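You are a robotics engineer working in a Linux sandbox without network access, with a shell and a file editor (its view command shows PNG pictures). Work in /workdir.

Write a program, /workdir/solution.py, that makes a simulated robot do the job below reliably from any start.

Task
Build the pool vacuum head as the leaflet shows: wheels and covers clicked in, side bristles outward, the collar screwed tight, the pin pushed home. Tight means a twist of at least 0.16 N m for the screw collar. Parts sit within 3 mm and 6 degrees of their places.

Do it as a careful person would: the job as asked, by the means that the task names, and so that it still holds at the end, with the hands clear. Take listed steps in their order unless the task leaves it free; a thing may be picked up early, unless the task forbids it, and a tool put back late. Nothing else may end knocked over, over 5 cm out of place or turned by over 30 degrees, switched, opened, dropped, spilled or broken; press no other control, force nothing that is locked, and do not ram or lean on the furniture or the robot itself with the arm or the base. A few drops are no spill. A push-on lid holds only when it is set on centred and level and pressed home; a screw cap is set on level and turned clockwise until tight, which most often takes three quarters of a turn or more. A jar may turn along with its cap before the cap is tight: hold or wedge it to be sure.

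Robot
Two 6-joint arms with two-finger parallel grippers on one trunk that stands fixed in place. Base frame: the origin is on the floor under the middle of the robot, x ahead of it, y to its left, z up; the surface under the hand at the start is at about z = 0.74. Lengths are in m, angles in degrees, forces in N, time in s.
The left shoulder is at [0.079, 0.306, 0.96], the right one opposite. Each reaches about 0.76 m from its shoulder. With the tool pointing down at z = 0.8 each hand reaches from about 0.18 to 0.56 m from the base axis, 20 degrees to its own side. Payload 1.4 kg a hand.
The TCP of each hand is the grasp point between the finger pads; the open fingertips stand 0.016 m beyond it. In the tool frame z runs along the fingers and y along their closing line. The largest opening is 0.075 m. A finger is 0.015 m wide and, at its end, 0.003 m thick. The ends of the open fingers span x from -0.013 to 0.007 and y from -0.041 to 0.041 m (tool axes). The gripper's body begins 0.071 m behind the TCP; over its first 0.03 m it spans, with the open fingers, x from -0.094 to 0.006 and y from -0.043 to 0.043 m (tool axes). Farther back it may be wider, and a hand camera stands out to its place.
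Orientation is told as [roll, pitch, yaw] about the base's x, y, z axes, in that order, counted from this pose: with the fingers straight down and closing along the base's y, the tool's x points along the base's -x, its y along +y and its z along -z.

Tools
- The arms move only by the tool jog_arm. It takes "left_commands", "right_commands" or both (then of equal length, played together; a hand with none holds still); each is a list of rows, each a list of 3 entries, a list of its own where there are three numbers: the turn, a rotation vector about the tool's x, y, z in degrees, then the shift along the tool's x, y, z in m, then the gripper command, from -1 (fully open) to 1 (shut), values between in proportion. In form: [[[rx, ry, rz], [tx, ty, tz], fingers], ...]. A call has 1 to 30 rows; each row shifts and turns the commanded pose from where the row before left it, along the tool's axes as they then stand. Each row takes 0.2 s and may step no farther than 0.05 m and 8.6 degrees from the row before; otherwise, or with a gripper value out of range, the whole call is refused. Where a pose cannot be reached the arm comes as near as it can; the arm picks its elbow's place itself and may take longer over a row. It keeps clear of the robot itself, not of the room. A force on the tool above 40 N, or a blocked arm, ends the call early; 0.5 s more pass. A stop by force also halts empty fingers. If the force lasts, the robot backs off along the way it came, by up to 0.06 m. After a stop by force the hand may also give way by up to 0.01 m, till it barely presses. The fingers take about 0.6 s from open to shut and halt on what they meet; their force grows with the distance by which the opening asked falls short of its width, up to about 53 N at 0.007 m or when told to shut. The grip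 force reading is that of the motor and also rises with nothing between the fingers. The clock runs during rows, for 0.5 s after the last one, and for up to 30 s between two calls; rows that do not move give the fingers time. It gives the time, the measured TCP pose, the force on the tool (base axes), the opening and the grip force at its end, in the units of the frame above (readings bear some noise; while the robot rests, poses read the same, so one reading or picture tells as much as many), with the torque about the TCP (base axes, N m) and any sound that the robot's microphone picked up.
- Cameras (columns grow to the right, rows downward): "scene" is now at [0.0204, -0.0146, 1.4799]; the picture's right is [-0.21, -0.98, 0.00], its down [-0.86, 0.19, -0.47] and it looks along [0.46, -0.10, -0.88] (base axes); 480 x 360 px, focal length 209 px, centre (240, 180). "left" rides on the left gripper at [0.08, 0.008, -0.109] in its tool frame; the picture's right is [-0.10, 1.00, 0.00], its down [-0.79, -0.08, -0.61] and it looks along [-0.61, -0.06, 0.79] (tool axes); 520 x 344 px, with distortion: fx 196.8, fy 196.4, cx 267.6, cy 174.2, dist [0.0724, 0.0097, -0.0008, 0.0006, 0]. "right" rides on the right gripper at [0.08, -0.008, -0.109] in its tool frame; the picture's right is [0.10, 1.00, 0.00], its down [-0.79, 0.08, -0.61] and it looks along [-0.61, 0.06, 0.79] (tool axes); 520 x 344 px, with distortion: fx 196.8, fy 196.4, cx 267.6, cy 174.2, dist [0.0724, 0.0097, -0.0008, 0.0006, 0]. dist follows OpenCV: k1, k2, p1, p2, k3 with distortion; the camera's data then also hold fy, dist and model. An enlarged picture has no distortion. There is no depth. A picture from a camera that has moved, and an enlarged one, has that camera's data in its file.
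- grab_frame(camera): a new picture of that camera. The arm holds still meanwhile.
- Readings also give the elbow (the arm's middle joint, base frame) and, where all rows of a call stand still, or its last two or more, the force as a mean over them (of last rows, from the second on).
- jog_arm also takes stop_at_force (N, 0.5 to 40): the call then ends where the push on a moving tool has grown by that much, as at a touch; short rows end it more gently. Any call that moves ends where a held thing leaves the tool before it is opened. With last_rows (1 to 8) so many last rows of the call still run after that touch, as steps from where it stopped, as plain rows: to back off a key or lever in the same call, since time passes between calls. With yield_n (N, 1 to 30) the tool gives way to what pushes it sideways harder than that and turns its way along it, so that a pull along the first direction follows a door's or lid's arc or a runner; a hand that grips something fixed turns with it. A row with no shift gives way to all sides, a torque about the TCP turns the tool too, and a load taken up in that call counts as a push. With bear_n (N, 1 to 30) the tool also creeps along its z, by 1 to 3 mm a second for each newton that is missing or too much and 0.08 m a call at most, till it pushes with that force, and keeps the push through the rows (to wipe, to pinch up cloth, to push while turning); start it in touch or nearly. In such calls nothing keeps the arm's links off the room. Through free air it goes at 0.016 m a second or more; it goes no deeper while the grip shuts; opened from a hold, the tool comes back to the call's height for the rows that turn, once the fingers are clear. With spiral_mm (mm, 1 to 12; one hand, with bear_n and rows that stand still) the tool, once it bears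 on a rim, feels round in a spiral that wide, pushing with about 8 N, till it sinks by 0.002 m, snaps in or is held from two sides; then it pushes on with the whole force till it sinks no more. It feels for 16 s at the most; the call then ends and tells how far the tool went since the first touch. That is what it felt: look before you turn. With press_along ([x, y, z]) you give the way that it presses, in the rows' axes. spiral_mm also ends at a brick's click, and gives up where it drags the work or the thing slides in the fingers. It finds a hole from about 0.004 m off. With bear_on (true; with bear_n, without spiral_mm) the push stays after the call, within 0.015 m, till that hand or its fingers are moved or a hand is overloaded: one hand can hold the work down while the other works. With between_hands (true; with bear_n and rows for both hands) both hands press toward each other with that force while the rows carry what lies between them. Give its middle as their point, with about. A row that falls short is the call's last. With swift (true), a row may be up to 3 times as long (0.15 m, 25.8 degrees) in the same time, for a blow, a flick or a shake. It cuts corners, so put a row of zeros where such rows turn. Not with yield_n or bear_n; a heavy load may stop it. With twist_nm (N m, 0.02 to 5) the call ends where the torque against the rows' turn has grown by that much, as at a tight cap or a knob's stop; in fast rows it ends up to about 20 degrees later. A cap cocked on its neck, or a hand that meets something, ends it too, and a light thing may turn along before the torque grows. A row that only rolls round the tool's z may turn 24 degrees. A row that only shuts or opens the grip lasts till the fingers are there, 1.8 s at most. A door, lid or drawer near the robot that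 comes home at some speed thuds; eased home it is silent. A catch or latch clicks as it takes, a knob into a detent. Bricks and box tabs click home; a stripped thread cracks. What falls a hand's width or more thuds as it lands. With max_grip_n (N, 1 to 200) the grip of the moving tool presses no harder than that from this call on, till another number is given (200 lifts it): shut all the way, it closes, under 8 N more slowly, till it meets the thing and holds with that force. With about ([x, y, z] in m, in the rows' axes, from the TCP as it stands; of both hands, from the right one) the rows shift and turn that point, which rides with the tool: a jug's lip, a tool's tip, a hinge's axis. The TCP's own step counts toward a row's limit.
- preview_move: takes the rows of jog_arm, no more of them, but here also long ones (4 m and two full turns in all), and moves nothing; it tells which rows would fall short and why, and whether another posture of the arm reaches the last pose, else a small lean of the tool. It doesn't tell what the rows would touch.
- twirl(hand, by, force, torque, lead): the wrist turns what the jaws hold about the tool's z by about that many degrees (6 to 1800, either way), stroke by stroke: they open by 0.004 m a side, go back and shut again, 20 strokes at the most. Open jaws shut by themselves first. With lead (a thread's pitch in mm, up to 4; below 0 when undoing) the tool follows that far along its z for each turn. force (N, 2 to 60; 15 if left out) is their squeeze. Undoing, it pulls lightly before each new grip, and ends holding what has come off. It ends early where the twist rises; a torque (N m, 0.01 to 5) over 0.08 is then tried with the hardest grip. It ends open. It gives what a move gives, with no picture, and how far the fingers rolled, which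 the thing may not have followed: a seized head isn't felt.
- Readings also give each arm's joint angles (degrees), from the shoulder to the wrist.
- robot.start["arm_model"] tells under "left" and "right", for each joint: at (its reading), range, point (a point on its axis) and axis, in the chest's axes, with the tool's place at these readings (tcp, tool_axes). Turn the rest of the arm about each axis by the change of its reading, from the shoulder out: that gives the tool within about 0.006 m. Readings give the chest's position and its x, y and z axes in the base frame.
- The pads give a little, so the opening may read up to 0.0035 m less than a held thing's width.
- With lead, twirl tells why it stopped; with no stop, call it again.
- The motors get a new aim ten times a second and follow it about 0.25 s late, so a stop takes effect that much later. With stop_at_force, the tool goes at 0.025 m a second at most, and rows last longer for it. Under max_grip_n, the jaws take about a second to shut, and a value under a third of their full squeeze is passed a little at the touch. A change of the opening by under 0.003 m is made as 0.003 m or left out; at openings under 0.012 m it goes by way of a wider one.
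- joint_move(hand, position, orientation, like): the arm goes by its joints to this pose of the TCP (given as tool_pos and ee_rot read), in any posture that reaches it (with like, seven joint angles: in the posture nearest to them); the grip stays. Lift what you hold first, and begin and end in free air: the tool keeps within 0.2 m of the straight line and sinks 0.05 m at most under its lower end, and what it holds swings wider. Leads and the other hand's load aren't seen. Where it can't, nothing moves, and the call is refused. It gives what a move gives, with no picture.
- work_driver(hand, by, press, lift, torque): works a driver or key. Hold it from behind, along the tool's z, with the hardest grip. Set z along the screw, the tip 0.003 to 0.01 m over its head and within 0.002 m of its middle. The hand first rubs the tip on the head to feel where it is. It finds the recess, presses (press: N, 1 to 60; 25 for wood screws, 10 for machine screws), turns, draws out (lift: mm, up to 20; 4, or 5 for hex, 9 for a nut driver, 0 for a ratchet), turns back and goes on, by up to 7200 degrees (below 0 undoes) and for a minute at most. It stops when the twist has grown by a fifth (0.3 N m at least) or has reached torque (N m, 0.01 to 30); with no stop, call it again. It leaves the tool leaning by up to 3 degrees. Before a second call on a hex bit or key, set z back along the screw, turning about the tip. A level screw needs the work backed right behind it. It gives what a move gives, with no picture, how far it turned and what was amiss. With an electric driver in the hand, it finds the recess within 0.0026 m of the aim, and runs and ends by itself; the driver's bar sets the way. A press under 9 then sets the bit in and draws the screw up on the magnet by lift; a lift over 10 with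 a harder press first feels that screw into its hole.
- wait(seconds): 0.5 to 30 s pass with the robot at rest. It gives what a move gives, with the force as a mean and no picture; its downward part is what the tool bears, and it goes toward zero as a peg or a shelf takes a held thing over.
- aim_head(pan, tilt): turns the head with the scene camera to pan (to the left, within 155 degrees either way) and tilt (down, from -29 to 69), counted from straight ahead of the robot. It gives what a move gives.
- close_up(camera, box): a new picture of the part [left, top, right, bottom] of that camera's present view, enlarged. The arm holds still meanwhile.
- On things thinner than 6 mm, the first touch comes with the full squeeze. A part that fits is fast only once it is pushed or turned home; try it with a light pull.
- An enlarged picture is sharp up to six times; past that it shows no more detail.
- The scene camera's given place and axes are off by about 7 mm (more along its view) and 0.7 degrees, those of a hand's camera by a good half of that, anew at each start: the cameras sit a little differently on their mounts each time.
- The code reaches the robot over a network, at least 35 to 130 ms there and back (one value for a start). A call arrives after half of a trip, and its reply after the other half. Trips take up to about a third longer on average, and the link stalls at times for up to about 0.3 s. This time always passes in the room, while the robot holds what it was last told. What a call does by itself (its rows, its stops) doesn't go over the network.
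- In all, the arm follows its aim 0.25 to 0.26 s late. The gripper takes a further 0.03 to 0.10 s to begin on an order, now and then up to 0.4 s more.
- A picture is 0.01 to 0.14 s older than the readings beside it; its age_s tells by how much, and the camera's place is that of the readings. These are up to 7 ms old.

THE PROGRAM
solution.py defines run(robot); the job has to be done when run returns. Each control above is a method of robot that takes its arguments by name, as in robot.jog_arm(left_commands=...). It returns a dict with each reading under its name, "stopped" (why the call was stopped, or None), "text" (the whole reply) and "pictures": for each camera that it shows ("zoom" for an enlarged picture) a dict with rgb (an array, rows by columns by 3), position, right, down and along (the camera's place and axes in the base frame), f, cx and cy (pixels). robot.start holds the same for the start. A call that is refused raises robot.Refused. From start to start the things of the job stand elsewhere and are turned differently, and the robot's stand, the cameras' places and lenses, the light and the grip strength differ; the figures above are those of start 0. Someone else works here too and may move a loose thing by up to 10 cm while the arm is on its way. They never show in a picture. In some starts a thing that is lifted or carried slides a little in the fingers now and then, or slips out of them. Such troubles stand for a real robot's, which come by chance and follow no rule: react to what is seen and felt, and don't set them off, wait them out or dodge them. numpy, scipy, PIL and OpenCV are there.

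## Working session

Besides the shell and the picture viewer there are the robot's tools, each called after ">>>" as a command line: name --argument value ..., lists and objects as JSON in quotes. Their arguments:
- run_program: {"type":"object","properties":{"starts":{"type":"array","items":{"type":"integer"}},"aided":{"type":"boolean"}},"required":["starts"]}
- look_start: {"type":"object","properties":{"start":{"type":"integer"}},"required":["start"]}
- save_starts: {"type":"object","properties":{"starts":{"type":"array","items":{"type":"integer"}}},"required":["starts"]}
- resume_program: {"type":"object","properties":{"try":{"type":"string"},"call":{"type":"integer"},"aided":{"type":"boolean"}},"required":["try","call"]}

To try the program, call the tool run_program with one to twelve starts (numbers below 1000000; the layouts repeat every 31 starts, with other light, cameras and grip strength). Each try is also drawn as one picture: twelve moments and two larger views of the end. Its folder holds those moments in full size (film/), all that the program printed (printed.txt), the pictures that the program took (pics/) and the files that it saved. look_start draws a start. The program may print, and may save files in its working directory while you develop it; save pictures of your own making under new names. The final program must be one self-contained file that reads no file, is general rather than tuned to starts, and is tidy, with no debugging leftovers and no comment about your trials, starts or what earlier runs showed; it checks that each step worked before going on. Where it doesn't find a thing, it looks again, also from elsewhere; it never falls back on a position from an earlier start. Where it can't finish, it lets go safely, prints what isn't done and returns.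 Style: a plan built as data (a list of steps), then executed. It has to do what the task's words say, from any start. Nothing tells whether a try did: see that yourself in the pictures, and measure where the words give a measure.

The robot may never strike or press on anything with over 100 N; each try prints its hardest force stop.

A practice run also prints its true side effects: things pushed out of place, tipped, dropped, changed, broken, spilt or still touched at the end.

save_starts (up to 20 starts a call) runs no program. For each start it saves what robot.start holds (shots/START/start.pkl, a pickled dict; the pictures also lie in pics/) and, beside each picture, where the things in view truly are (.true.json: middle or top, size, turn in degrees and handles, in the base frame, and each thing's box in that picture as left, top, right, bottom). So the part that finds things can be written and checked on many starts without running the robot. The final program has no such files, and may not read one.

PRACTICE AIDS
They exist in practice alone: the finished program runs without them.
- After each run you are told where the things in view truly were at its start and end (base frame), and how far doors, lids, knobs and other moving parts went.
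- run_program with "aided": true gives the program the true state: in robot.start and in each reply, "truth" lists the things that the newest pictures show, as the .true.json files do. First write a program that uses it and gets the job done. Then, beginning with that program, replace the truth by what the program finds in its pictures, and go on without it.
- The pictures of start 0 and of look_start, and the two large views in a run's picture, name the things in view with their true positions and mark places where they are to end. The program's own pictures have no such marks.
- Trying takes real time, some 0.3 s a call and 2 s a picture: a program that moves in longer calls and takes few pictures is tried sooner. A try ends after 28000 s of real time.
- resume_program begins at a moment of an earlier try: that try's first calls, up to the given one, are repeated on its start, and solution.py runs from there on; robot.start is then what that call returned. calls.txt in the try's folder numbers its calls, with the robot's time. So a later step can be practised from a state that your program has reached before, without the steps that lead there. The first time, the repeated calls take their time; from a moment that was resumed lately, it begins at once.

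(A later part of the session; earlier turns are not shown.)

```bash
cd /workdir; sed -n 1,300p src/g_job.py
```

```text
# ---------------------------------------------------------------- the work

class Worker:
    """Moves one arm at a time, and knows what it holds."""

    def __init__(self, robot):
        self.robot, self.bench = robot, Bench(robot)
        self.arms = [Arm(robot, 'left'), Arm(robot, 'right')]
        self.arm, self.kind, self.hold, self.clarity, self.fallen = None, None, None, 0.0, None

    # -- getting about

    def hand(self):
        """The hand and what it holds, as they hide things from its camera."""
        return [(hand_shape(self.arm.opening), self.arm.T)] + ([(self.kind.shape, self.held())] if self.hold else [])

    def held(self):
        return self.arm.T @ inv(self.hold.tool)

    def carry(self, kind, hold=None):
        self.kind, self.hold, self.clarity = kind, hold, 0.0
        self.bench.carried, self.arm.load = kind, kind.weight if kind else 0.0

    def travel(self, goal):
        """Goes up, over all that is in the way, and down to the goal."""
        arm = self.arm
        load = apply(inv(self.hold.tool), cloud(self.kind.shape, 12 * MM)) if self.hold else np.zeros((0, 3))
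        start, via, end = way_over(arm, goal, Relief(self.bench.airspace()), load)
        if norm(offset(arm.T, arm.calibration.pose(start))[:3]) > 5 * MM:
            arm.line(arm.calibration.pose(start))
        arm.follow([via, end], 5 * DEG)
        if norm(offset(arm.calibration.pose(end), goal)[:3]) > 5 * MM:
            arm.line(goal)

    def park(self):
        if self.arm:
            self.travel(self.arm.calibration.pose(PARKED))

    def use(self, arm):
        if arm is not self.arm:
            self.park()
            self.arm = arm
        arm.resume()

    # -- getting ready

    def clear_view(self):
        for arm in self.arms:
            arm.resume()
            raised = arm.calibration.joints(shifted(arm.T, UP * max(0, 1.0 - arm.T[2, 3])))
            arm.follow([raised, np.r_[-60 * DEG, PARKED[1:]], PARKED], 6 * DEG)

    def survey(self):
        self.park()
        self.bench.overview()

    def find_fingers(self):
        """Corrects the camera's place on the hand by the outline of the fingers."""
        arm, fits = self.arm, []
        for width in (0.025, 0.055):
            arm.open(width)
            pic, fingers = arm.picture(apply(arm.T, np.array([0, 0, -5 * MM])), 2.7), finger_shape(arm.opening)
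            pic.T, along = arm.mount, arm.mount[:3, 2]
            pic.maps['dark'] = ramp(pic.image.max(2), 84, 43)
            starts = search(fingers, 'dark', [pose(along * d * MM) for d in (-5, 0, 5)], pic, (), 0.012, along)
            T, quality = max((fit(fingers, T, [pic], belief(4, 0.4), (), (3, 2, 1, 0.5), pose()) for _, T in starts),
                             key=lambda f: f[1])
            dev_fit('fingers', arm.side, quality, T, pic, fingers, ())  # DEV
            if quality > 0.5:
                fits.append(offset(pose(), T))
        arm.open(WIDEST)
        if fits:
            arm.mount = inv(moved(pose(), np.mean(fits, 0))) @ arm.mount
        return bool(fits)

    def calibrate(self, arm):
        """Learns where the tool truly is from views of the deck in many postures."""
        self.use(arm)
        relief, deck = Relief(self.bench.airspace()), self.bench.deck
        side = np.sign(arm.chain.root[1])
        points = [apply(deck, np.array([0, y * side, 0])) for y in (0.11, 0.02, -0.06)]
        fingers_found, tried = False, []
        for _ in range(16):
            close = len(arm.calibration.views) >= 3
            distances = np.array((0.22, 0.27) if close else (0.27, 0.33)) + 0.08 * self.bench.missing(FORK)
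            found = [viewpoints(arm, p, distances, relief, 0.03 if close else 0.06) for p in points]
            tools, q = (np.concatenate(x) for x in zip(*found))
            gaps = [np.linalg.norm((q - other) * [1.5, 1.5, 1, 1, 1.5, 0.5], axis=1) for other in tried]
            best = np.min(gaps, 0).argmax() if tried else reach_cost(arm, tools, [0 * UP]).argmin()
            tried.append(q[best])
            self.travel(tools[best])
            fingers_found = fingers_found or self.find_fingers()
            pics = [arm.picture(), arm.picture(apply(arm.T, np.array([0.01, 0, 0.09])), 1.8)]
            T, quality = self.bench.sight_deck(pics, self.hand(), 0.025 if close else 0.055, calibrated=False)
            note('calib', '%.2f' % quality, offset(arm.T, deck @ inv(T) @ arm.T) / np.repeat([MM, DEG], 3))  # DEV
            if fingers_found and quality > 0.38:
                arm.calibration.learn(arm.q, arm.strain, deck @ inv(T) @ arm.T)
            if len(arm.calibration.views) >= 10:
                return
        if len(arm.calibration.views) < 5:
            raise Trouble('the hand camera does not make out the deck')

    # -- looking for parts

    def unseen(self):
        return [kind for kind in PARTS if self.bench.missing(kind) > 0]

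    def go_to_view(self, point, distances=(0.28, 0.34), unlike=()):
        """Brings a hand's camera to where it looks down at that point of the table, from another side than in those
        pictures; False if neither gets there."""
        point, relief, options = np.r_[point[:2], TABLE], Relief(self.bench.airspace()), []
        for arm in [self.arm] if self.hold else self.arms:
            tools = viewpoints(arm, point, distances, relief)[0]
            rays = tools[:, :3, :3] @ SIGHT
            costs = 8 * (1 + rays[:, 2]) + reach_cost(arm, tools, [0 * UP]) / 2 + (arm is not self.arm)
            for pic in unlike:
                costs += 30 * np.maximum(0, rays @ unit(point - pic.T[:3, 3]) - 0.78) + 2 * (arm is not self.arm)
            options += [(cost, arm, tool) for cost, tool in zip(costs, tools) if np.isfinite(cost)]
        if options:
            _, arm, tool = min(options, key=lambda o: o[0])
            self.use(arm)
            if not self.hold:
                arm.prepare(WIDEST)
            self.travel(tool)
        return bool(options)

    def find_fallen(self, kind, around):
        """Looks there for a part that may lie in any way and on anything."""
        if self.go_to_view(around):
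            for T in self.bench.suspects(kind, self.arm.picture(), self.hand())[:2]:
                views = []
                for _ in range(3):
                    if self.go_to_view(T[:3, 3], (0.21, 0.25, 0.3), [wide for wide, _ in views]):
                        views.append((self.arm.picture(), self.arm.picture(T[:3, 3], 2.0 if kind is FORK else 2.8)))
                dev_views(self, kind, T, views)  # DEV
                if views and self.bench.identify(kind, T[:3, 3], views):
                    return

    def sweep(self):
        """Looks over the table with the hands' cameras till all parts are found, first behind the tall things."""
        bench = self.bench
        eye = np.array(self.robot.start['pictures']['scene']['position'])
        shadows = [t.T[:3, 3] + 0.07 * unit((t.T[:3, 3] - eye) * [1, 1, 0]) for t in bench.loose if t.kind is FORK]
        places = [bench.middle + [x, y, 0] for x, y in (
            (0.17, -0.2), (0.17, -0.42), (-0.08, -0.48), (-0.08, -0.26), (0.17, 0.0),
            (0.17, 0.2), (0.17, 0.42), (-0.08, 0.48), (-0.08, 0.26), (-0.12, 0.0))]
        for point in shadows + places:
            if self.unseen() and self.go_to_view(point):
                bench.survey(self.arm.picture(), self.hand(), 0.17, around=pose(point))
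                note('sweep', point, [k.name for k in self.unseen()])  # DEV
        for point in [bench.middle + [0, 0.1, 0], bench.middle - [0, 0.1, 0]] + places:
            for kind in self.unseen():
                self.find_fallen(kind, point)

    # -- taking a part

    def take(self, route, thing):
        kind, bench, near = route.kind, self.bench, None
        for _ in range(4):
            cost, arm, hold, tool = route.pick(thing, near)
            if not np.isfinite(cost):
                raise Trouble(f'the {kind.name} is out of reach')
            above = shifted(tool, UP * max(0.04, kind.top(thing.T) + 0.045 - tool[2, 3]))
            if near and arm is near[0] and apart(tool, near[1]) < 0.03 and angle(tool[:3, :3].T @ near[1][:3, :3]) < 0.35:
                break
            self.use(arm)
            roomy = Relief(bench.obstacles(thing)).gap(placed(above, finger_cloud(WIDEST)), 2) > 5 * MM
            arm.prepare(WIDEST if roomy else hold.width + 18 * MM)
            self.travel(above)
            self.inspect(thing, True)
            near = arm, tool
        note('take', kind.name, arm.side, '%.1f' % cost, 'at', thing.T[:3, 3] * 1e3, 'w', hold.width, 'q', arm.calibration.joints(tool) / DEG)  # DEV
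        grasp = inv(thing.T) @ tool
        arm.prepare(hold.width + 18 * MM)
        arm.line(shifted(tool, UP * (above[2, 3] - tool[2, 3] - 0.02)))
        self.inspect(thing)
        arm.line(thing.T @ grasp)
        self.inspect(thing)
        arm.trim(thing.T @ grasp, FINGERTIPS, kind.aim * MM)
        arm.shut(kind.squeeze)
        note('grip', arm.opening * 1e3, hold.width * 1e3, arm.reply[arm.side + '_grasp_force'])  # DEV
        if not -4.5 * MM < arm.opening - hold.width < 2.5 * MM:
            arm.open(hold.width + 18 * MM)
            raise Trouble(f'the fingers did not shut on the {kind.name} as they should')
        bench.loose.remove(thing)
        twin = min((thing.T @ pose(R=S) for S in kind.same), key=lambda T: angle((inv(T @ hold.tool) @ tool)[:3, :3]))
        grasp = inv(twin) @ arm.T
        self.carry(kind, replace(hold, tool=grasp @ pose([0, apply(inv(grasp) @ hold.tool, FINGERTIPS)[1], 0])))
        arm.line(shifted(arm.T, UP * 0.025))
        self.sight_held()

    def inspect(self, thing, rough=False):
        if not self.bench.inspect(self.arm, thing, rough):
            self.bench.loose.remove(thing)
            self.bench.mistaken.append((thing.kind, thing.T))
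            raise Lost(f'the {thing.kind.name} is not where it was')

    def check_grip(self):
        if self.hold and self.arm.opening < self.hold.width - 6 * MM:
            self.fallen = self.kind, self.held()[:3, 3]
            self.carry(None)
            raise Lost(f'the {self.fallen[0].name} has slipped out of the fingers')

    def sight_held(self, pic=None, others=()):
        """Measures how the part sits in the fingers, and looks farther if it seems to have slid."""
        self.check_grip()
        kind, arm, T, tips = self.kind, self.arm, self.held(), self.arm.T @ pose(FINGERTIPS)
        pic = pic or arm.picture(T[:3, 3], kind.zoom)
        others, info = self.hand()[:1] + list(others), belief((2, 1, 2), (1.5, 4, 1.5), arm.T[:3, :3])
        line = self.hold.tool[:3, 1]
        square = turn_onto((line * (abs(line) > 0.17)) @ self.hold.tool[:3, :3], [0, 1, 0])
        best = measure(kind.shape, T, [pic], info, others, tips @ pose(R=square) @ inv(tips) @ T)
        if best[1] < max(0.3, 0.8 * self.clarity):
            for turn in (0, -7, 7, -15, 15, -25, 25)[:1 if kind is WHEEL else 7]:
                starts = [tips @ pose([x, 0, z], ry(turn * DEG)) @ inv(tips) @ T
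                          for x, z in grid([0, -5, 5], [0, -5, 5, 10]) * MM]
                start = Outline(kind.shape, starts[0], [pic], others).best(starts, info, 2.5, 1)[0]
                found = fit(kind.shape, start, [pic], info, others, (1.5, 0.6))
                best = found if found[1] > best[1] + 0.06 else best
        dev_fit('held', kind.name, best[1], best[0], pic, kind.shape, others)  # DEV
        d = offset(inv(arm.T) @ T, inv(arm.T) @ best[0]) / np.repeat([MM, DEG], 3)  # DEV
        if abs(d).max() > 1 or not self.clarity or best[1] < 0.8 * self.clarity: note('held', '%.2f' % best[1], d, 'w %.1f' % (arm.opening * 1e3))  # DEV
        self.hold, self.clarity = replace(self.hold, tool=inv(best[0]) @ arm.T), best[1]

    def let_go(self):
        arm, width = self.arm, self.hold.width
        self.carry(None)
        arm.relax()
        arm.open(width + 14 * MM)
        arm.rise(0.04)

    def set_down(self, tool):
        arm, kind = self.arm, self.kind
        part = tool @ inv(self.hold.tool)
        self.travel(shifted(tool, UP * 0.018))
        self.sight_held()
        arm.line(shifted(part @ self.hold.tool, -UP * 2 * MM), learn=False)
        T = kind.settled(self.held())
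        self.bench.loose.append(Thing(kind, kind.lying(T[:3, :3], *T[:2, 3], 0), askew=T[2, 2] < 0.2 and kind is not WHEEL))
        self.let_go()

    def put_down(self):
        route = Route(self.bench, self.arms, self.kind, self.kind.seats[0])
        self.set_down(route.place(self.arm, self.hold, afresh=True)[0])

    def put_aside(self, thing, clear_of):
        route = Route(self.bench, self.arms, thing.kind, thing.kind.seats[0], clear_of)
        self.take(route, thing)
        self.set_down(route.place(self.arm, self.hold, afresh=True)[0])

    def draw_nearer(self, thing):
        """Draws a part that lies far out over the table with the tips of the shut fingers."""
        arm, tool, pull = best_pull(self.arms, thing, Relief(self.bench.obstacles(thing)))
        note('pull', arm.side, thing.T[:3, 3] * 1e3, tool[:3, 3] * 1e3, pull * 1e3, arm.calibration.joints(tool) / DEG)  # DEV
        self.use(arm)
        arm.prepare(0)
        self.travel(shifted(tool, UP * 0.025))
        arm.line(tool, learn=False)
        try:
            arm.load = -3.0
            arm.line(shifted(tool, pull), 2 * DEG, learn=False)
        finally:
            arm.load = 0.0
        arm.relax()
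        arm.rise(0.04)
        self.bench.loose.remove(thing)
        self.survey()
        self.sweep()

    def make_room(self, route, thing):
        """For a part that neither hand gets at: puts aside what is in the way, or else draws the part nearer."""
        bench = self.bench
        if self.go_to_view(thing.T[:3, 3], (0.2, 0.26, 0.32)):
            self.inspect(thing, True)
        if np.isfinite(route.pick(thing)[0]):
            return
        for other in sorted(bench.loose, key=lambda t: apart(t.T, thing.T)):
            if other is not thing and other.kind in PARTS and (other.kind is FORK or apart(other.T, thing.T) < 0.17):
                bench.loose.remove(other)
                cost = Route(bench, self.arms, route.kind, route.seat).pick(thing)[0]
                bench.loose.append(other)
                if np.isfinite(cost):
                    return self.put_aside(other, thing.T)
        self.draw_nearer(thing)

    # -- at the deck

    def sight_seat(self, reach=0.0):
        """Measures the deck, which may be off by `reach`, and the held part together; gives the enlarged picture."""
        self.check_grip()
        arm, bench = self.arm, self.bench
        close = (self.held()[:3, 3], self.kind.zoom) if self.hold else (apply(arm.T, np.array([0, 0, 0.03])), 1.9)
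        pics = [arm.picture(*close)]
        T, quality = (bench.deck, 0) if reach else bench.glimpse_deck(pics[0], self.hand())
        for reach in (max(reach, 6 * MM), 30 * MM):
            if quality < 0.37:
                pics = pics if len(pics) > 1 else [arm.picture(), *pics]
                T, quality = max((T, quality), bench.sight_deck(pics, self.hand(), reach), key=lambda f: f[1])
```

```bash
cd /workdir; sed -n 300,560p src/g_job.py; cat src/h_steps.py
```

```text
                T, quality = max((T, quality), bench.sight_deck(pics, self.hand(), reach), key=lambda f: f[1])
        d = offset(bench.deck, T) / np.repeat([MM, DEG], 3)  # DEV
        if abs(d).max() > 2.5 or quality < 0.4: note('deck', '%.2f' % quality, d)  # DEV
        if quality < 0.3:
            raise Lost('the deck is not where it was')
        bench.deck = T
        if self.hold:
            self.sight_held(pics[-1], bench.assembly())
        return pics[-1]

    def reach_on_deck(self, arm, tool, width, above=0.03):
        """Takes the empty hand down to a pose in the deck's frame."""
        self.use(arm)
        arm.prepare(width)
        self.travel(shifted(self.bench.deck @ tool, UP * above))
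        self.sight_seat(12 * MM)
        arm.line(shifted(self.bench.deck @ tool, UP * 0.012))
        self.sight_seat()
        arm.trim(shifted(self.bench.deck @ tool, UP * 0.012), FINGERTIPS, 1.5 * MM)
        arm.line(self.bench.deck @ tool)
        self.sight_seat()

    def sight_fitted(self, part):
        """Where a fitted part is in the deck's frame."""
        kind, bench, pic = part.kind, self.bench, self.sight_seat(12 * MM)
        T, others = bench.deck @ part.T, self.hand() + bench.assembly(part)
        info = belief(0.4 + 3 * abs(np.array(kind.inward)), 3, bench.deck[:3, :3])
        starts = [shifted(T, -bench.deck[:3, :3] @ kind.inward * d * MM) for d in np.arange(0, kind.proud, 4)]
        guided = max((measure(kind.shape, start, [pic], info, others) for start in starts), key=lambda f: f[1])
        free = measure(kind.shape, guided[0], [pic], belief(6, 6), others)
        T, quality = free if free[1] > guided[1] + 0.12 else guided
        dev_fit('seated', kind.name, quality, T, pic, kind.shape, others, bench.deck @ part.T)  # DEV
        note('SEATED', kind.name, '%.2f %.2f' % (guided[1], free[1]), offset(part.T, inv(bench.deck) @ T) / np.repeat([MM, DEG], 3), offset(part.T, inv(bench.deck) @ free[0])[:3] / MM, self.arm.sounds)  # DEV
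        if quality < 0.22:
            bench.fitted.remove(part)
            raise Lost(f'the {kind.name} is not in its seat')
        return inv(bench.deck) @ T

    def tamp(self, part, high):
        """Presses a part home with the fingertips, harder and harder till it clicks."""
        kind, bench, tip = part.kind, self.bench, np.array([7, 0, 16]) * MM
        top = [0, 0, kind.top(part.T) - part.T[2, 3] + max(3, high) * MM]
        holds = [Pinch(pose(top, rz(h * DEG) @ ry(-a * DEG) @ DOWN) @ pose(-tip), 12 * MM, 0, True)
                 for h in (90, 270) for a in (5, 15, 25, 35)]
        arm, (tool,) = best_hold(self.arms, self.arm, [bench.deck @ pose(part.T[:3, 3])], holds, Relief(bench.obstacles()))
        tool = inv(bench.deck) @ tool
        self.reach_on_deck(arm, shifted(tool, UP * 4 * MM), 12 * MM)
        arm.trim(bench.deck @ shifted(tool, UP * 4 * MM), tip, 1.2 * MM)
        arm.line(bench.deck @ shifted(tool, -UP * 6 * MM), learn=False)
        with suppress(Halted):
            for force in (15, 24, 31, 38, 46)[:5 if kind.clicks else 2]:
                if not self.clicked():
                    arm.press(-UP * force, tip)
                    note('tamp', force, np.array(arm.reply[arm.side + '_wrist_force']), (apply(inv(bench.deck) @ arm.T, tip) - apply(tool, tip)) / MM)  # DEV
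        arm.relax()
        arm.rise(0.04)

    def clicked(self):
        return any(arm.sounds.rfind('snap') > arm.sounds.rfind('pop') for arm in self.arms)

    def hush(self):
        for arm in self.arms:
            arm.sounds = ''


class Seating:
    """Brings the held part through its gates into its seat. Lengths are in mm, along the deck's axes.

    One big joint drives the part in, as that keeps its line best; others steer it beforehand. What the camera
    tells is a little off, so it keeps odds on where the opening truly is, and betters them with every try."""
    OFFSETS = np.linspace(-5, 5, 51)

    def __init__(self, worker, seat, tool):
        self.worker, self.arm, self.kind, self.bench = worker, worker.arm, worker.kind, worker.bench
        self.inward = np.array(self.kind.inward, float)
        self.across = np.eye(3)[self.inward == 0]
        self.seated = pose(seat[:3, 3], (inv(self.bench.deck) @ tool @ inv(worker.hold.tool))[:3, :3])
        self.nose = self.inward @ self.seated[:3, :3] * self.kind.nose * MM
        self.joints = ([1, 3, 4] if self.inward[2] else [0, 1, 3]) + [5] * bool(self.kind.period)
        self.driver, self.farther = np.arange(6) == self.joints[0], self.kind.farther
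        radii = np.hypot(*np.meshgrid(self.OFFSETS, self.OFFSETS))
        self.odds = np.exp(-0.5 * (radii / 0.7) ** 2) + 0.03 * np.exp(-0.5 * (radii / 2) ** 2)

    def ray(self):
        return unit((inv(self.worker.hold.tool) - self.arm.mount)[:3, 3]) @ (inv(self.arm.T) @ self.bench.deck)[:3, :3]

    def tip(self):
        return apply(inv(self.worker.hold.tool), self.nose)

    def way(self):
        return self.bench.deck[:3, :3] @ self.inward

    def goal(self, before, aim=(0, 0)):
        away = np.dot(aim, self.across) + self.farther * self.ray() - before * self.inward
        return self.bench.deck @ shifted(self.seated, away * MM) @ self.worker.hold.tool

    def drive(self, distance, q):
        """The driver's turn that takes the nose inward by that distance."""
        return self.driver * distance * MM / (self.way() @ self.arm.chain.jacobian(q, self.tip())[:3, self.joints[0]])

    def standing(self):
        """How far the nose is before the seat, how far it is off to the sides, and the part's tilt."""
        part = inv(self.bench.deck) @ self.worker.held()
        miss = (apply(part, self.nose) - apply(self.seated, self.nose)) / MM - self.farther * self.ray()
        axis = (part @ inv(self.seated))[:3, :3] @ self.inward
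        return -miss @ self.inward, self.across @ miss, norm(np.cross(axis, self.inward))

    def look(self, reach=0.0):
        self.worker.sight_seat(reach)
        note('standing', '%.1f' % self.standing()[0], self.standing()[1], rotvec((inv(self.bench.deck) @ self.worker.held() @ inv(self.seated))[:3, :3]) / DEG)  # DEV

    def next_gate(self):
        before, _, tilt = self.standing()
        return next((gate for gate in self.kind.gates if before + 22 * tilt > gate[0] - 2.2), None)

    def chances(self, play, offsets):
        return ndtr((play - abs(self.OFFSETS - offsets)) / 0.3)

    def best_aim(self, gate):
        A, B = (self.chances(play, self.OFFSETS[:, None]) for play in gate[1:])
        return self.OFFSETS[list(np.unravel_index((A @ self.odds @ B).argmax(), A.shape))]

    def approach(self):
        """Sights the seat from over the whole assembly."""
        hover = self.goal(self.kind.gates[0][0] + 8)
        bottom = self.kind.bottom(hover @ inv(self.worker.hold.tool))
        self.worker.travel(shifted(hover, UP * max(0.01, self.bench.top() + 0.012 - bottom)))
        self.arm.resume()
        self.look(12 * MM)

    def set_out(self, gate):
        """Goes, with all joints, to where a stroke leads into the gate with the part level."""
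        q = self.arm.calibration.joints(self.goal(gate[0]))
        self.arm.line(self.arm.calibration.pose(q - self.drive(8, q)))
        self.look(6 * MM)

    def line_up(self, gate, aim):
        room, leeway = (6.5, 2.5) if gate is self.kind.gates[0] else (4.5, 1.4)
        tolerance = np.where(self.driver, leeway, np.clip(0.35 * min(gate[1:]), 0.22, 0.8)) * MM
        self.arm.trim(self.goal(gate[0], aim), self.tip(), tolerance, self.joints, self.drive(room, self.arm.q))

    def stroke(self, before):
        turns = self.arm.corrections(self.goal(before), self.tip(), self.joints)[0]
        with suppress(Halted):
            self.arm.follow(self.arm.q + turns * self.driver, 0.6 * DEG, self.driver, learn=False)

    def slide(self, before, aim=(0, 0)):
        with suppress(Halted):
            self.arm.line(self.goal(before, aim), 1.5 * DEG, learn=False)

    def insist(self):
        """A light push, under which a part that has landed on a lead-in slides on."""
        self.arm.press(self.way() * 3.5, self.tip(), self.way() * 3 * MM, 4)
        self.arm.relax(2)

    def try_gate(self, gate):
        before, _, tilt = self.standing()
        if before > gate[0] + 14 or tilt > 2.2 * DEG and gate is self.kind.gates[0]:
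            self.set_out(gate)
        aim = self.best_aim(gate)
        self.line_up(gate, aim)
        if min(gate[1:]) < 1:
            self.look()
            self.line_up(gate, aim)
        self.stroke(gate[0] - 8)
        self.look()
        if self.next_gate() is gate:
            note('INSIST')  # DEV
            self.insist()
            self.look()
        if self.next_gate() is gate:
            self.missed(gate, aim)
        note('GATE', gate[0], 'aim', aim, 'BLOCKED farther %.1f' % self.farther if self.next_gate() is gate else 'passed')  # DEV

    def missed(self, gate, aim):
        """Learns from a part that rests on the rim of a gate: how far off that is, and where the opening is not."""
        slope = self.ray() @ self.inward
        self.farther -= 0.5 * np.clip(self.standing()[0] - gate[0], -3, 3) * slope / (slope ** 2 + 0.05)
        for at in (aim, self.standing()[1]):
            self.odds *= 1 - 0.55 * np.outer(*map(self.chances, gate[1:], at))

    def push_home(self):
        kind, arm = self.kind, self.arm
        with suppress(Halted):
            if self.standing()[0] > kind.short + 4:
                self.slide(kind.short)
                self.look()  # DEV
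            left = max(0, self.standing()[0] - kind.short)
            for force in kind.pushes:
                if not self.worker.clicked():
                    arm.press(self.way() * force, self.tip(), self.way() * left * MM)
                    note('press', force, np.array(arm.reply[arm.side + '_wrist_force']))  # DEV
                left = 0

    def through(self):
        return self.next_gate() is None or self.worker.clicked()

    def run(self):
        self.approach()
        try:
            self.set_out(self.kind.gates[0])
            for _ in range(self.kind.tries):
                if not self.through():
                    self.try_gate(self.next_gate())
            if not self.through():
                raise Trouble(f'the {self.kind.name} does not go in')
            self.push_home()
        except Trouble:
            self.worker.check_grip()
            self.slide(self.kind.gates[0][0] + 10)
            raise
        self.worker.check_grip()
        self.bench.fitted.append(Thing(self.kind, self.seated))
        self.worker.let_go()


class PinSeating(Seating):
    """The pin goes in level. No single joint takes it far along its line, so that only brings its tip to the hole."""

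    def next_gate(self):
        return self.kind.gates[0] if self.standing()[0] > 25.5 else None

    def try_gate(self, gate):
        aim = self.best_aim(gate)
        self.line_up(gate, aim)
        self.look()
        self.line_up(gate, aim)
        self.stroke(gate[0] - 2)
        self.look()  # DEV
        self.slide(19)
        self.look()
        note('GATE', gate[0], 'aim', aim, 'BLOCKED' if self.next_gate() else 'passed')  # DEV
        if self.next_gate():
            self.missed(gate, aim)
            self.set_out(gate)

    def push_home(self):
        """Held lightly, the pin follows its holes and does not jam."""
        for squeeze in (6, 12, 20):
            if self.standing()[0] > self.kind.short + 3:
                self.arm.shut(squeeze)
                self.slide(self.kind.short - 1)
                self.look()
                note('light', squeeze, self.arm.reply[self.arm.side + '_grasp_force'])  # DEV


SEATINGS = {PIN: PinSeating}


# ---------------------------------------------------------------- the steps

class Job(Worker):
    def get_ready(self):
        if self.bench.deck is None:
            self.clear_view()
        self.survey()
        note('missing', [k.name for k in self.unseen()])  # DEV
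        for arm in self.arms[::-1]:
            if len(arm.calibration.views) < 5:
                self.calibrate(arm)
        self.sweep()

    def free_seat(self, kind):
        """Of the seats that are still empty, the one farthest from the parts."""
        bench = self.bench
        middle = np.mean([t.T for t in bench.loose if t.kind is kind] or [bench.deck], 0)
        seats = [S for S in kind.seats if not any(t.kind is kind and apart(t.T, S) < 0.01 for t in bench.fitted)]
        return max(seats, key=lambda S: apart(bench.deck @ S, middle))

    def fetch(self, kind, seat):
        """Takes one of the loose parts of that kind, and gives its route."""
        for _ in range(4):
            route, things = Route(self.bench, self.arms, kind, seat), [t for t in self.bench.loose if t.kind is kind]
            things = [t for t in things if t.askew] or things
            if not things:
                raise Lost(f'no {kind.name} is in sight')
            thing = route.choose(things)
            if np.isfinite(route.pick(thing)[0]):
                self.take(route, thing)
                return route
            self.make_room(route, thing)
        raise Trouble(f'the {kind.name} is out of reach')

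    def bring(self, kind):
        """Brings one part of that kind to a seat, if need be by way of the table."""
        if self.hold and self.kind is not kind:
            self.put_down()
        seat, afresh = self.free_seat(kind), bool(self.hold)
        route = Route(self.bench, self.arms, kind, seat) if self.hold else self.fetch(kind, seat)
        for _ in range(6):
            tool, at_seat = route.place(self.arm, self.hold, afresh)
            note('place', at_seat, tool[:3, 3] * 1e3, 'q', self.arm.calibration.joints(tool) / DEG)  # DEV
            if at_seat:
                self.hush()
                return SEATINGS.get(kind, Seating)(self, seat, tool).run()
            self.set_down(tool)
            self.take(route, self.bench.loose[-1])
            afresh = False
        raise Trouble(f'the {kind.name} could not be brought to its seat')

    def mount(self, kind, count):
        """Sees to it that so many parts of that kind are home, going by the last one's click or else by its looks."""
        bench = self.bench
        if sum(t.kind is kind for t in bench.fitted) < count:
            self.bring(kind)
        part = bench.fitted[-1]
        for _ in range(3):
            if kind.clicks and self.clicked():
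                return
            T = self.sight_fitted(part)
            miss, inward = offset(part.T, T), np.array(kind.inward)
            high, aside = -miss[:3] @ inward / MM, norm(np.cross(miss[:3], inward)) / MM
            askew = aside > 1.8 or norm(np.cross(miss[3:], inward)) > 5 * DEG
            if askew and kind is not PIN or high > (kind.gates[-1][0] - 2.2 if len(kind.pushes) > 1 else kind.proud):
                bench.fitted.remove(part)
                bench.loose.append(Thing(kind, bench.deck @ T, askew=True))
                raise Trouble(f'the {kind.name} is not in its seat')
            if high < kind.proud and not kind.clicks:
                return
            self.tamp(part, high)
        raise Trouble(f'the {kind.name} does not go home')

    def squeeze_pin(self):
        """Squeezes the pin home, with one finger on its head and one behind the post that stops it."""
        bench = self.bench
        grip = pinches((55, -12.5, 42), 61, [0], [39])[0].tool
        arm = min(self.arms, key=lambda a: reach_cost(a, (bench.deck @ grip)[None], [0 * UP])[0] + (a is not self.arm))
        self.reach_on_deck(arm, grip, WIDEST, 0.04)
        note('squeeze at', offset(grip, inv(bench.deck) @ arm.T) / np.repeat([MM, DEG], 3), np.array(arm.reply[arm.side + '_wrist_force']))  # DEV
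        arm.line(bench.deck @ shifted(grip, [0, 7 * MM, 0]), 1.5 * DEG, learn=False)
        for force in (8, 30):
            arm.shut(force)
            note('squeeze', force, 'w %.1f' % (arm.opening * 1e3), arm.reply[arm.side + '_grasp_force'])  # DEV
        home = 51.5 * MM < arm.opening < 55 * MM
        arm.open(WIDEST)
        arm.rise(0.04)
        if not home:
            raise Trouble('the pin does not go home')

    def screw_collar(self):
        """Turns the collar clockwise, stroke by stroke, till it is down and resists."""
        bench, collar = self.bench, self.bench.fitted[-1]
        poses = [bench.deck @ pose(collar.T[:3, 3] + UP * 4 * MM, rz(a * DEG)) for a in range(120, -121, -10)]
        arm, tools = best_hold(self.arms, self.arm, poses, COLLAR.pinches, Relief(bench.obstacles(collar)), (11, 9, 7))
        tools, width = inv(bench.deck) @ tools, COLLAR.pinches[0].width + 12 * MM
        self.reach_on_deck(arm, tools[0], width)
        for _ in range(30):
            arm.trim(bench.deck @ tools[0], FINGERTIPS, 1.5 * MM)
            arm.shut(COLLAR.squeeze)
            q0, d0 = arm.T, bench.deck  # DEV
            gripped, tight = abs(arm.opening - COLLAR.pinches[0].width) < 3 * MM, False
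            path = [arm.calibration.joints(bench.deck @ shifted(T, -UP * 3 * MM)) for T in tools]
            try:
                arm.follow(path[1:], 2.5 * DEG, learn=False, twist_nm=0.35)
            except Halted:
                tight = gripped and any(arm.resists(np.sign(path[-1] - path[0])[5]) for _ in range(3))
            note('stroke', _, tight, 'w %.1f' % (arm.opening * 1e3), offset(q0, arm.T) / np.repeat([MM, DEG], 3), np.round(arm.reply[arm.side + '_moment'], 2).tolist(), np.array(arm.reply[arm.side + '_wrist_force']))  # DEV
            arm.relax(2)
            arm.open(width)
            reached = np.argmin([angle((inv(bench.deck @ T) @ arm.T)[:3, :3]) for T in tools])
            arm.follow([arm.calibration.joints(bench.deck @ T) for T in tools[max(0, reached - 1)::-1]])
            high = (self.sight_fitted(collar) - collar.T)[2, 3]
            note('deck moved', offset(d0, bench.deck) / np.repeat([MM, DEG], 3))  # DEV
            if tight and high < 2 * MM:
                return arm.rise(0.04)
        raise Trouble('the collar does not get tight')

    def recover(self, trouble):
        """Gets the hand clear after a step has failed, and finds again what is lost."""
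        if self.arm:
            with suppress(Lost):
                self.check_grip()
            with suppress(Halted):
                if not self.hold:
                    self.arm.open(max(self.arm.opening, 0.03))
                self.arm.rise(max(0.01, min(0.06, TABLE + 0.16 - self.arm.T[2, 3])))
        fallen, self.fallen = self.fallen, None
        if fallen and trouble:
            self.find_fallen(*fallen)
        if trouble and self.bench.deck is not None and (self.unseen() or isinstance(trouble, Lost) and not fallen):
            self.survey()
            self.sweep()

    def attempt(self, action, *arguments):
        """Does a step, in several tries if need be; gives what is amiss if none succeeds."""
        trouble = None
        for _ in range(8):
            try:
                if trouble:
                    self.recover(trouble)
                return action(self, *arguments)
            except Exception as error:
                trouble = error
                note('TROUBLE', repr(error), '' if isinstance(error, Trouble) else __import__('traceback').format_exc())  # DEV
        return trouble

    def give_up(self):
        """Sets down what the hand holds, and takes the hands clear."""
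        with suppress(Trouble, self.robot.Refused):
            self.recover(None)
            if self.hold:
                self.put_down()
            self.park()


def plan():
    steps = [('find the parts and calibrate the arms', Job.get_ready)]
    for kind in PARTS:
        count = len(kind.seats)
        steps += [(f'fit the {kind.name}' + f' no. {n}' * (count > 1), Job.mount, kind, n) for n in range(1, count + 1)]
        steps += [('screw the collar tight', Job.screw_collar)] * (kind is COLLAR)
    return steps + [('push the pin home', Job.squeeze_pin), ('take the hands clear', Job.park)]


def run(robot):
    job, steps = Job(robot), plan()
    for i, (name, *step) in enumerate(steps):
        trouble = job.attempt(*step)
        if trouble:
            job.give_up()
            print(f'Could not {name}: {trouble}.')
            print('Not done:', '; '.join(step[0] for step in steps[i:-1]))
            return
    print('The vacuum head is built.')
```

```bash
cd /workdir; cat dev/hooks.py; cat dev/full.py; cat tools/build.py tools/ed.py tools/lg.sh tools/ov.sh; ls runs | tail -30; cat dev/mock.py
```

```text
import pickle, time, traceback, os
np.set_printoptions(precision=1, suppress=True, linewidth=220)
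DEV = dict(moves=[], fits=[], decks=[], t=0, n=0, keys=set(), log=None, calls=0)
def note(*a):
    if DEV['log'] is None: DEV['log'] = open('log.txt', 'w')
    print('%4d %5.0f' % (DEV['calls'], DEV['t']), *a, file=DEV['log'], flush=True)
def dev_reply(arm, r):
    DEV['t'] = r['time']
    new = set(r) - DEV['keys']; DEV['keys'] |= set(r)
    if new and len(new) < 6: note('KEYS', {k: str(r[k])[:150] for k in new})
    if r.get('stopped'): note('STOPPED', r['stopped'], '|', r['text'][:300].replace('\n', ' '))
def dev_move(arm, path, way, peak):
    DEV['moves'].append(dict(t=DEV['t'], side=arm.side, q0=path[0], goal=path[-1], q=arm.q, aim=peak, way=way, load=arm.load))
def dev_kick(arm, turns, start): DEV.setdefault('kicks', []).append(dict(t=DEV['t'], side=arm.side, turns=turns, got=arm.q - start, q=start, st=arm.friction.sticking.copy(), load=arm.load))
def dev_pic(pic): return dict(jpg=cv2.imencode('.jpg', pic.rgb, [1, 95])[1], f=pic.f, c=pic.centre, cam=pic.T, d=pic.distance)
def dev_deck(bench, pics, hand, reach):
    w = DEV['w']; K = {id(k.shape): k.name for k in PARTS}
    DEV['decks'].append(dict(n=DEV['n'] + 1, t=DEV['t'], pics=[dev_pic(p) for p in pics], tool=hand[0][1], w=w.arm.opening, held=[(K[id(s)], T) for s, T in hand[1:]], reach=reach, deck=bench.deck, side=w.arm.side,
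                             fitted=[(t.kind.name, t.T) for t in bench.fitted], q=w.arm.q, strain=w.arm.strain, mount=w.arm.mount, load=w.arm.load))
def dev_fit(stage, name, q, T, pic=None, shape=None, others=(), extra=None):
    if pic is None: return
    DEV['n'] += 1; os.makedirs('ov', exist_ok=True); im = pic.rgb.copy()
    for p in visible(shape, T, pic, others, 6)[1]: cv2.circle(im, tuple(np.round(p * 16).astype(int)), 8, (255, 0, 0), -1, cv2.LINE_AA, 4)
    cv2.putText(im, '%d %s %s %s' % (DEV['n'], stage, name, np.round(q, 2).tolist()), (3, 14), 0, .5, (0, 255, 0), 1)
    cv2.imwrite('ov/%03d_%s_%s.jpg' % (DEV['n'], stage, name), im[..., ::-1])
    if stage != 'deck': note('   fit', DEV['n'], stage, name, np.round(q, 2).tolist(), T[:3, 3] * 1e3)
    if stage in ('inspect', 'held', 'seated'):
        DEV['fits'].append(dict(n=DEV['n'], stage=stage, name=name, q=q, T=T, jpg=cv2.imencode('.jpg', pic.rgb, [1, 93])[1], f=pic.f, c=pic.centre, cam=pic.T, tool=others[0][1], w=DEV['w'].arm.opening, deck=DEV['w'].bench.deck, extra=extra))
class Counting:
    def __init__(s, robot): s.r = robot; s.start = robot.start; s.Refused = robot.Refused
    def __getattr__(s, k):
        def f(**kw):
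            DEV['calls'] += 1
            return getattr(s.r, k)(**kw)
        return f
def dev_state(w, name, step):
    S = dict(calls=DEV['calls'], step=step, arms=[{k: getattr(a, k) for k in ('aim', 'q', 'mount', 'fingers', 'load', 'opening', 'strain')} | dict(cal=a.calibration.values, views=a.calibration.views, fr=(a.friction.terms, a.friction.spread)) for a in w.arms],
             arm=w.arm and w.arm.side, deck=w.bench.deck, middle=w.bench.middle, loose=[(t.kind.name, t.T) for t in w.bench.loose], fitted=[(t.kind.name, t.T) for t in w.bench.fitted],
             start={k: v for k, v in DEV['start'].items() if k not in ('pictures', 'text', 'truth')} | dict(pictures={k: dict(v, rgb=v['rgb'].shape) for k, v in DEV['start']['pictures'].items()}))
    os.makedirs('state', exist_ok=True); pickle.dump(S, open('state/%s.pkl' % name, 'wb')); note('STATE', name)
def dev_restore(robot, S):
    now = robot.start; st = S['start']; robot.start = DEV['start'] = dict(st, pictures={k: dict(v, rgb=np.zeros(v['rgb'], np.uint8)) for k, v in st['pictures'].items()})
    w = DEV['w'] = Job(robot); K = {k.name: k for k in PARTS + [TRAY, STAND]}
    for a, s in zip(w.arms, S['arms']):
        for k in ('aim', 'q', 'mount', 'fingers', 'load', 'opening', 'strain'): setattr(a, k, s[k])
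        a.sent = a.chain.fk(a.aim); a.calibration.use(s['cal']); a.calibration.views = s['views']; a.friction.terms, a.friction.spread = s['fr']
        if a.side == S['arm']: w.arm = a
    b = w.bench; b.deck, b.middle = S['deck'], S['middle']; b.loose = [Thing(K[n], T) for n, T in S['loose']]; b.fitted = [Thing(K[n], T) for n, T in S['fitted']]
    DEV['calls'] = S['calls']; w.step = S['step']
    return w
def dev_save():
    pickle.dump(dict(moves=DEV['moves'], fits=DEV['fits'], decks=DEV['decks'], kicks=DEV.get('kicks'), views=DEV.get('views'), wides=DEV.get('wides')), open('data.pkl', 'wb'))
def dev_claim(tag):
    for k in range(99):
        try: os.close(os.open('/tmp/claim_%s_%d' % (tag, k), os.O_CREAT | os.O_EXCL)); return k
        except FileExistsError: pass
def dev_run(robot, only=range(99), state=None, go_on=False):
    robot = Counting(robot); DEV['start'] = robot.start; t0 = time.time(); failed = []
    w = DEV['w'] = dev_restore(robot, state) if state else Job(robot)
    try:
        for i, (name, *step) in enumerate(plan()):
            if state and i <= state['step'] or i not in only or {18: 17, 20: 19}.get(i) in failed: continue
            note('STEP', i, name, 'real %.0f cpu %.0f' % (time.time() - t0, time.process_time()))
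            trouble = w.attempt(*step)
            if trouble:
                print('FAILED', name, repr(trouble)); failed += [i] + [20] * (i == 19); w.give_up()
                if not go_on or i == 0: break
            dev_state(w, '%02d' % i, i); dev_save()
    except Exception as e:
        note(traceback.format_exc()); print(repr(e))
    dev_save()
def dev_views(w, kind, T, views):
    b = w.bench
    DEV.setdefault('views', []).append(dict(t=DEV['t'], name=kind.name, T=T, views=[[dev_pic(p) for p in v] for v in views], deck=b.deck, middle=b.middle, truth=DEV.get('truth'),
        fitted=[(t.kind.name, t.T) for t in b.fitted], loose=[(t.kind.name, t.T) for t in b.loose]))
_suspects = Bench.suspects
def suspects(b, kind, pic, hand):
    DEV.setdefault('wides', []).append(dict(t=DEV['t'], name=kind.name, pic=dev_pic(pic), tool=hand[0][1], w=DEV['w'].arm.opening, deck=b.deck, middle=b.middle, truth=DEV.get('truth'),
        fitted=[(t.kind.name, t.T) for t in b.fitted], loose=[(t.kind.name, t.T) for t in b.loose]))
    return _suspects(b, kind, pic, hand)
Bench.suspects = suspects
def run(robot): dev_run(robot)
"""build.py [main file] [state.pkl]: development build; build.py final: the clean one."""
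import sys,glob,os,base64,re
os.chdir('/workdir')
src=''.join(open(f).read() for f in sorted(glob.glob('src/*.py')))
if sys.argv[1]=='final':
    src=''.join(l for l in src.splitlines(True) if not l.rstrip().endswith('# DEV'))
else:
    src+=open('dev/hooks.py').read()
    if len(sys.argv)>2: src+='STATE = pickle.loads(__import__("base64").b64decode(%r))\n'%base64.b64encode(open(sys.argv[2],'rb').read())
    src+=open(sys.argv[1]).read()
open('solution.py','w').write(src); compile(src,'solution.py','exec'); print(len(src.splitlines()),'lines')
def sub(f,a,b,n=1):
    s=open(f).read(); assert s.count(a)>=1,(f,a); assert n==0 or s.count(a)==n,(f,a,s.count(a)); open(f,'w').write(s.replace(a,b))
def between(f,a,b,new):
    s=open(f).read(); i=s.index(a); j=s.index(b,i+1) if b else len(s); open(f,'w').write(s[:i]+new+s[j:])
A,B,C,D,E,F,G,H=['/workdir/src/'+n+'.py' for n in 'a_geometry b_models c_vision d_arm e_bench f_plan g_job h_steps'.split()]
#!/bin/bash
# lg.sh run from to [pattern to drop]
awk -v a=$2 -v b=$3 '$2>=a && $2<=b' runs/$1/log.txt | grep -vE "${4:- fit }" | sed -E 's/ +/ /g; s/\[ /[/g; s/\. /.0 /g' | cut -c1-150
#!/bin/bash
# ov.sh run t0 t1 stage-pattern sed-selection [cols] [scale]
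python tools/mont.py tmp/m.png ${6:-3} ${7:-1} $(awk -v a=$2 -v b=$3 '$2>=a && $2<=b' runs/$1/log.txt | grep -E "fit [0-9]+ ($4)" | awk -v r=$1 '{printf "runs/%s/ov/%03d_%s_%s.jpg\n",r,$4,$5,$6}' | sed -n "$5")
017_start37
017_start38
017_start40
017_start42
017_start44
017_start49
018_start31
019_start63
019_start66
019_start70
019_start78
019_start81
020_start63
020_start66
020_start69
020_start70
020_start71
020_start78
021_start101
021_start103
021_start104
021_start109
021_start111
021_start112
021_start93
021_start96
021_start97
021_start98
022_start31
023_start31
"""mock.py layouts...: runs the whole plan on an ideal robot with the vision patched out."""
from lib2 import *
import lib2, traceback
V=os.environ.get('V')
class Mock:
    class Refused(Exception): pass
    def __init__(s,st):
        s.start=pickle.load(open(f'../shots/{st%31}/start.pkl','rb')); s.r={k:v for k,v in s.start.items() if k!='pictures'}; s.r['stopped']=None; s.calls=0; s.t=0
        s.cmd={d:pose(s.r[d+'_tool_pos'],Rotation.from_euler('xyz',s.r[d+'_ee_rot'],degrees=True).as_matrix()@DOWN) for d in ('left','right')}; s.q={}; s.turned=0
    def out(s,d):
        a=s.w.arms[d=='right']; c=a.chain.ik(s.cmd[d])-a.sag(a.q); q=s.q.get(d,c); b=a.friction.lead(np.ones(6),a.chain.levers(q))-a.friction.lead(np.zeros(6),a.chain.levers(q))
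        s.q[d]=q=np.clip(q,c-abs(b),c+abs(b)); T=a.chain.fk(q)
        s.r[d+'_tool_pos']=T[:3,3]; s.r[d+'_ee_rot']=Rotation.from_matrix(T[:3,:3]@DOWN).as_euler('xyz',degrees=True)
    def jog_arm(s,left_commands=None,right_commands=None,**o):
        s.calls+=1; r={}
        for d,rows in (('left',left_commands),('right',right_commands)):
            for t,sh,f in rows or ():
                assert norm(t)<=8.6 and norm(sh)<=.05 and abs(f)<=1 and len(rows)<=30
                s.cmd[d]=s.cmd[d]@pose(sh,rot(np.array(t)*DEG)); s.out(d); s.t+=.2
                s.r[d+'_gripper_width']=(1-f)/2*WIDEST if f<1 else s.width
                if 'twist_nm' in o:
                    s.turned+=abs(t[2])
                    if s.turned>300: return dict(s.r,stopped='twist')
        s.t+=.6
        return dict(s.r)
    def joint_move(s,hand,position,orientation,like):
        s.cmd[hand]=pose(position,Rotation.from_euler('xyz',orientation,degrees=True).as_matrix()@DOWN); s.out(hand); return dict(s.r)
    def close_up(s,camera,box): return dict(pictures=dict(zoom=dict(rgb=np.full((86,130,3),128,np.uint8),f=50,cx=65,cy=43)))
    def wait(s,seconds): return dict(s.r)
lib2.measure=lambda shape,T,*a,**k:(T,.6)
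Bench.inspect=lambda *a:True
Bench.sight_deck=Bench.glimpse_deck=lambda s,*a:(s.deck,.5)
Worker.find_fingers=lambda s:True
Calibration.learn=lambda s,*a:s.views.append(a)
Friction.learn=lambda *a:None
_pick=Route.pick; _take=Worker.take; _press=Arm.press; _over=Bench.overview
def pick(s,*a):
    r=_pick(s,*a); R.width=r[2].width; return r
Route.pick=pick
def press(s,force,at,*a,**k):
    aim=s.aim; _press(s,force*.02,at,*a)
    if norm(force)>(30 if len(R.w.bench.fitted)%3==0 else 15): s.sounds+='snap'
Arm.press=press
def nudge(s,turns): s.follow(s.q+turns,moving=turns!=0)
Arm.nudge=nudge
Arm.resists=lambda s,w:True
Arm.stir=lambda *a:None
_sf=Worker.sight_fitted
Worker.sight_fitted=lambda s,p:(_sf(s,p),p.T)[1]
RELAYS=[]
_sq=Job.squeeze_pin
def sq(s): R.width=.0536; _sq(s)
Job.squeeze_pin=sq
_sd=Worker.set_down
def sd(s,*a): RELAYS.append(s.kind.name); return _sd(s,*a)
Worker.set_down=sd
_dn=Worker.draw_nearer
def dn(s,t):
    pull=best_pull(s.arms,t,Relief(s.bench.obstacles(t)))[2]; RELAYS.append('PULL-'+t.kind.name); sv=s.survey
    s.survey=lambda: s.bench.loose.append(Thing(t.kind,shifted(t.T,pull*.8))); _dn(s,t); del s.survey
Worker.draw_nearer=dn
_pa=Worker.put_aside
def pa(s,t,c): _pa(s,t,c); RELAYS.append('ASIDE(%d,%d)'%tuple(s.bench.loose[-1].T[:2,3]*1e3))
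Worker.put_aside=pa
if V: lib2.note=lambda *a: print('  ',*a) if a[0] in V.split(',') or V=='all' else None
else: lib2.note=lambda *a: print('   ',*a) if a[0]=='TROUBLE' else None
for st in map(int,sys.argv[1:]):
    D=pickle.load(open(glob.glob(f'../runs/*_start{st}/scene.pkl')[0],'rb')); m=mosaic0(D); lib2.mosaic=lambda r: Picture(m,given_pose(m),.85)
    R=Mock(st); w=R.w=Job(R); t0=time.time(); R.width=.05
    def over(s):
        if s.deck is None:
            f=f'../tmp/over{st}.pkl'
            if os.path.exists(f):
                s.deck,s.middle,L=pickle.load(open(f,'rb')); s.loose=[Thing(KINDS[n],T) for n,T in L]
            else:
                _over(s); pickle.dump((s.deck,s.middle,[(t.kind.name,t.T) for t in s.loose]),open(f,'wb'))
            print(st,'missing',[k.name for k in PARTS if s.missing(k)],end=' ')
            for k in PARTS:
                if s.missing(k): s.loose.append(Thing(k,k.lying(rz(1),*(s.middle[:2]+[.22,-.27]))))
    Bench.overview=over
    try:
        for name,*step in plan():
            if V: print(name)
            tr=w.attempt(*step)
            if tr:
                print(st,'FAILED',name,repr(tr)); pickle.dump((w.bench.deck,w.bench.middle,[(t.kind.name,t.T) for t in w.bench.loose],[(t.kind.name,t.T) for t in w.bench.fitted]),open(f'../tmp/fail{st}.pkl','wb')); break
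    except Exception: traceback.print_exc()
    print(st,'calls',R.calls,'time %.0f'%R.t,'cpu %.0f'%(time.time()-t0),'relays',*RELAYS,flush=True); RELAYS.clear()
```

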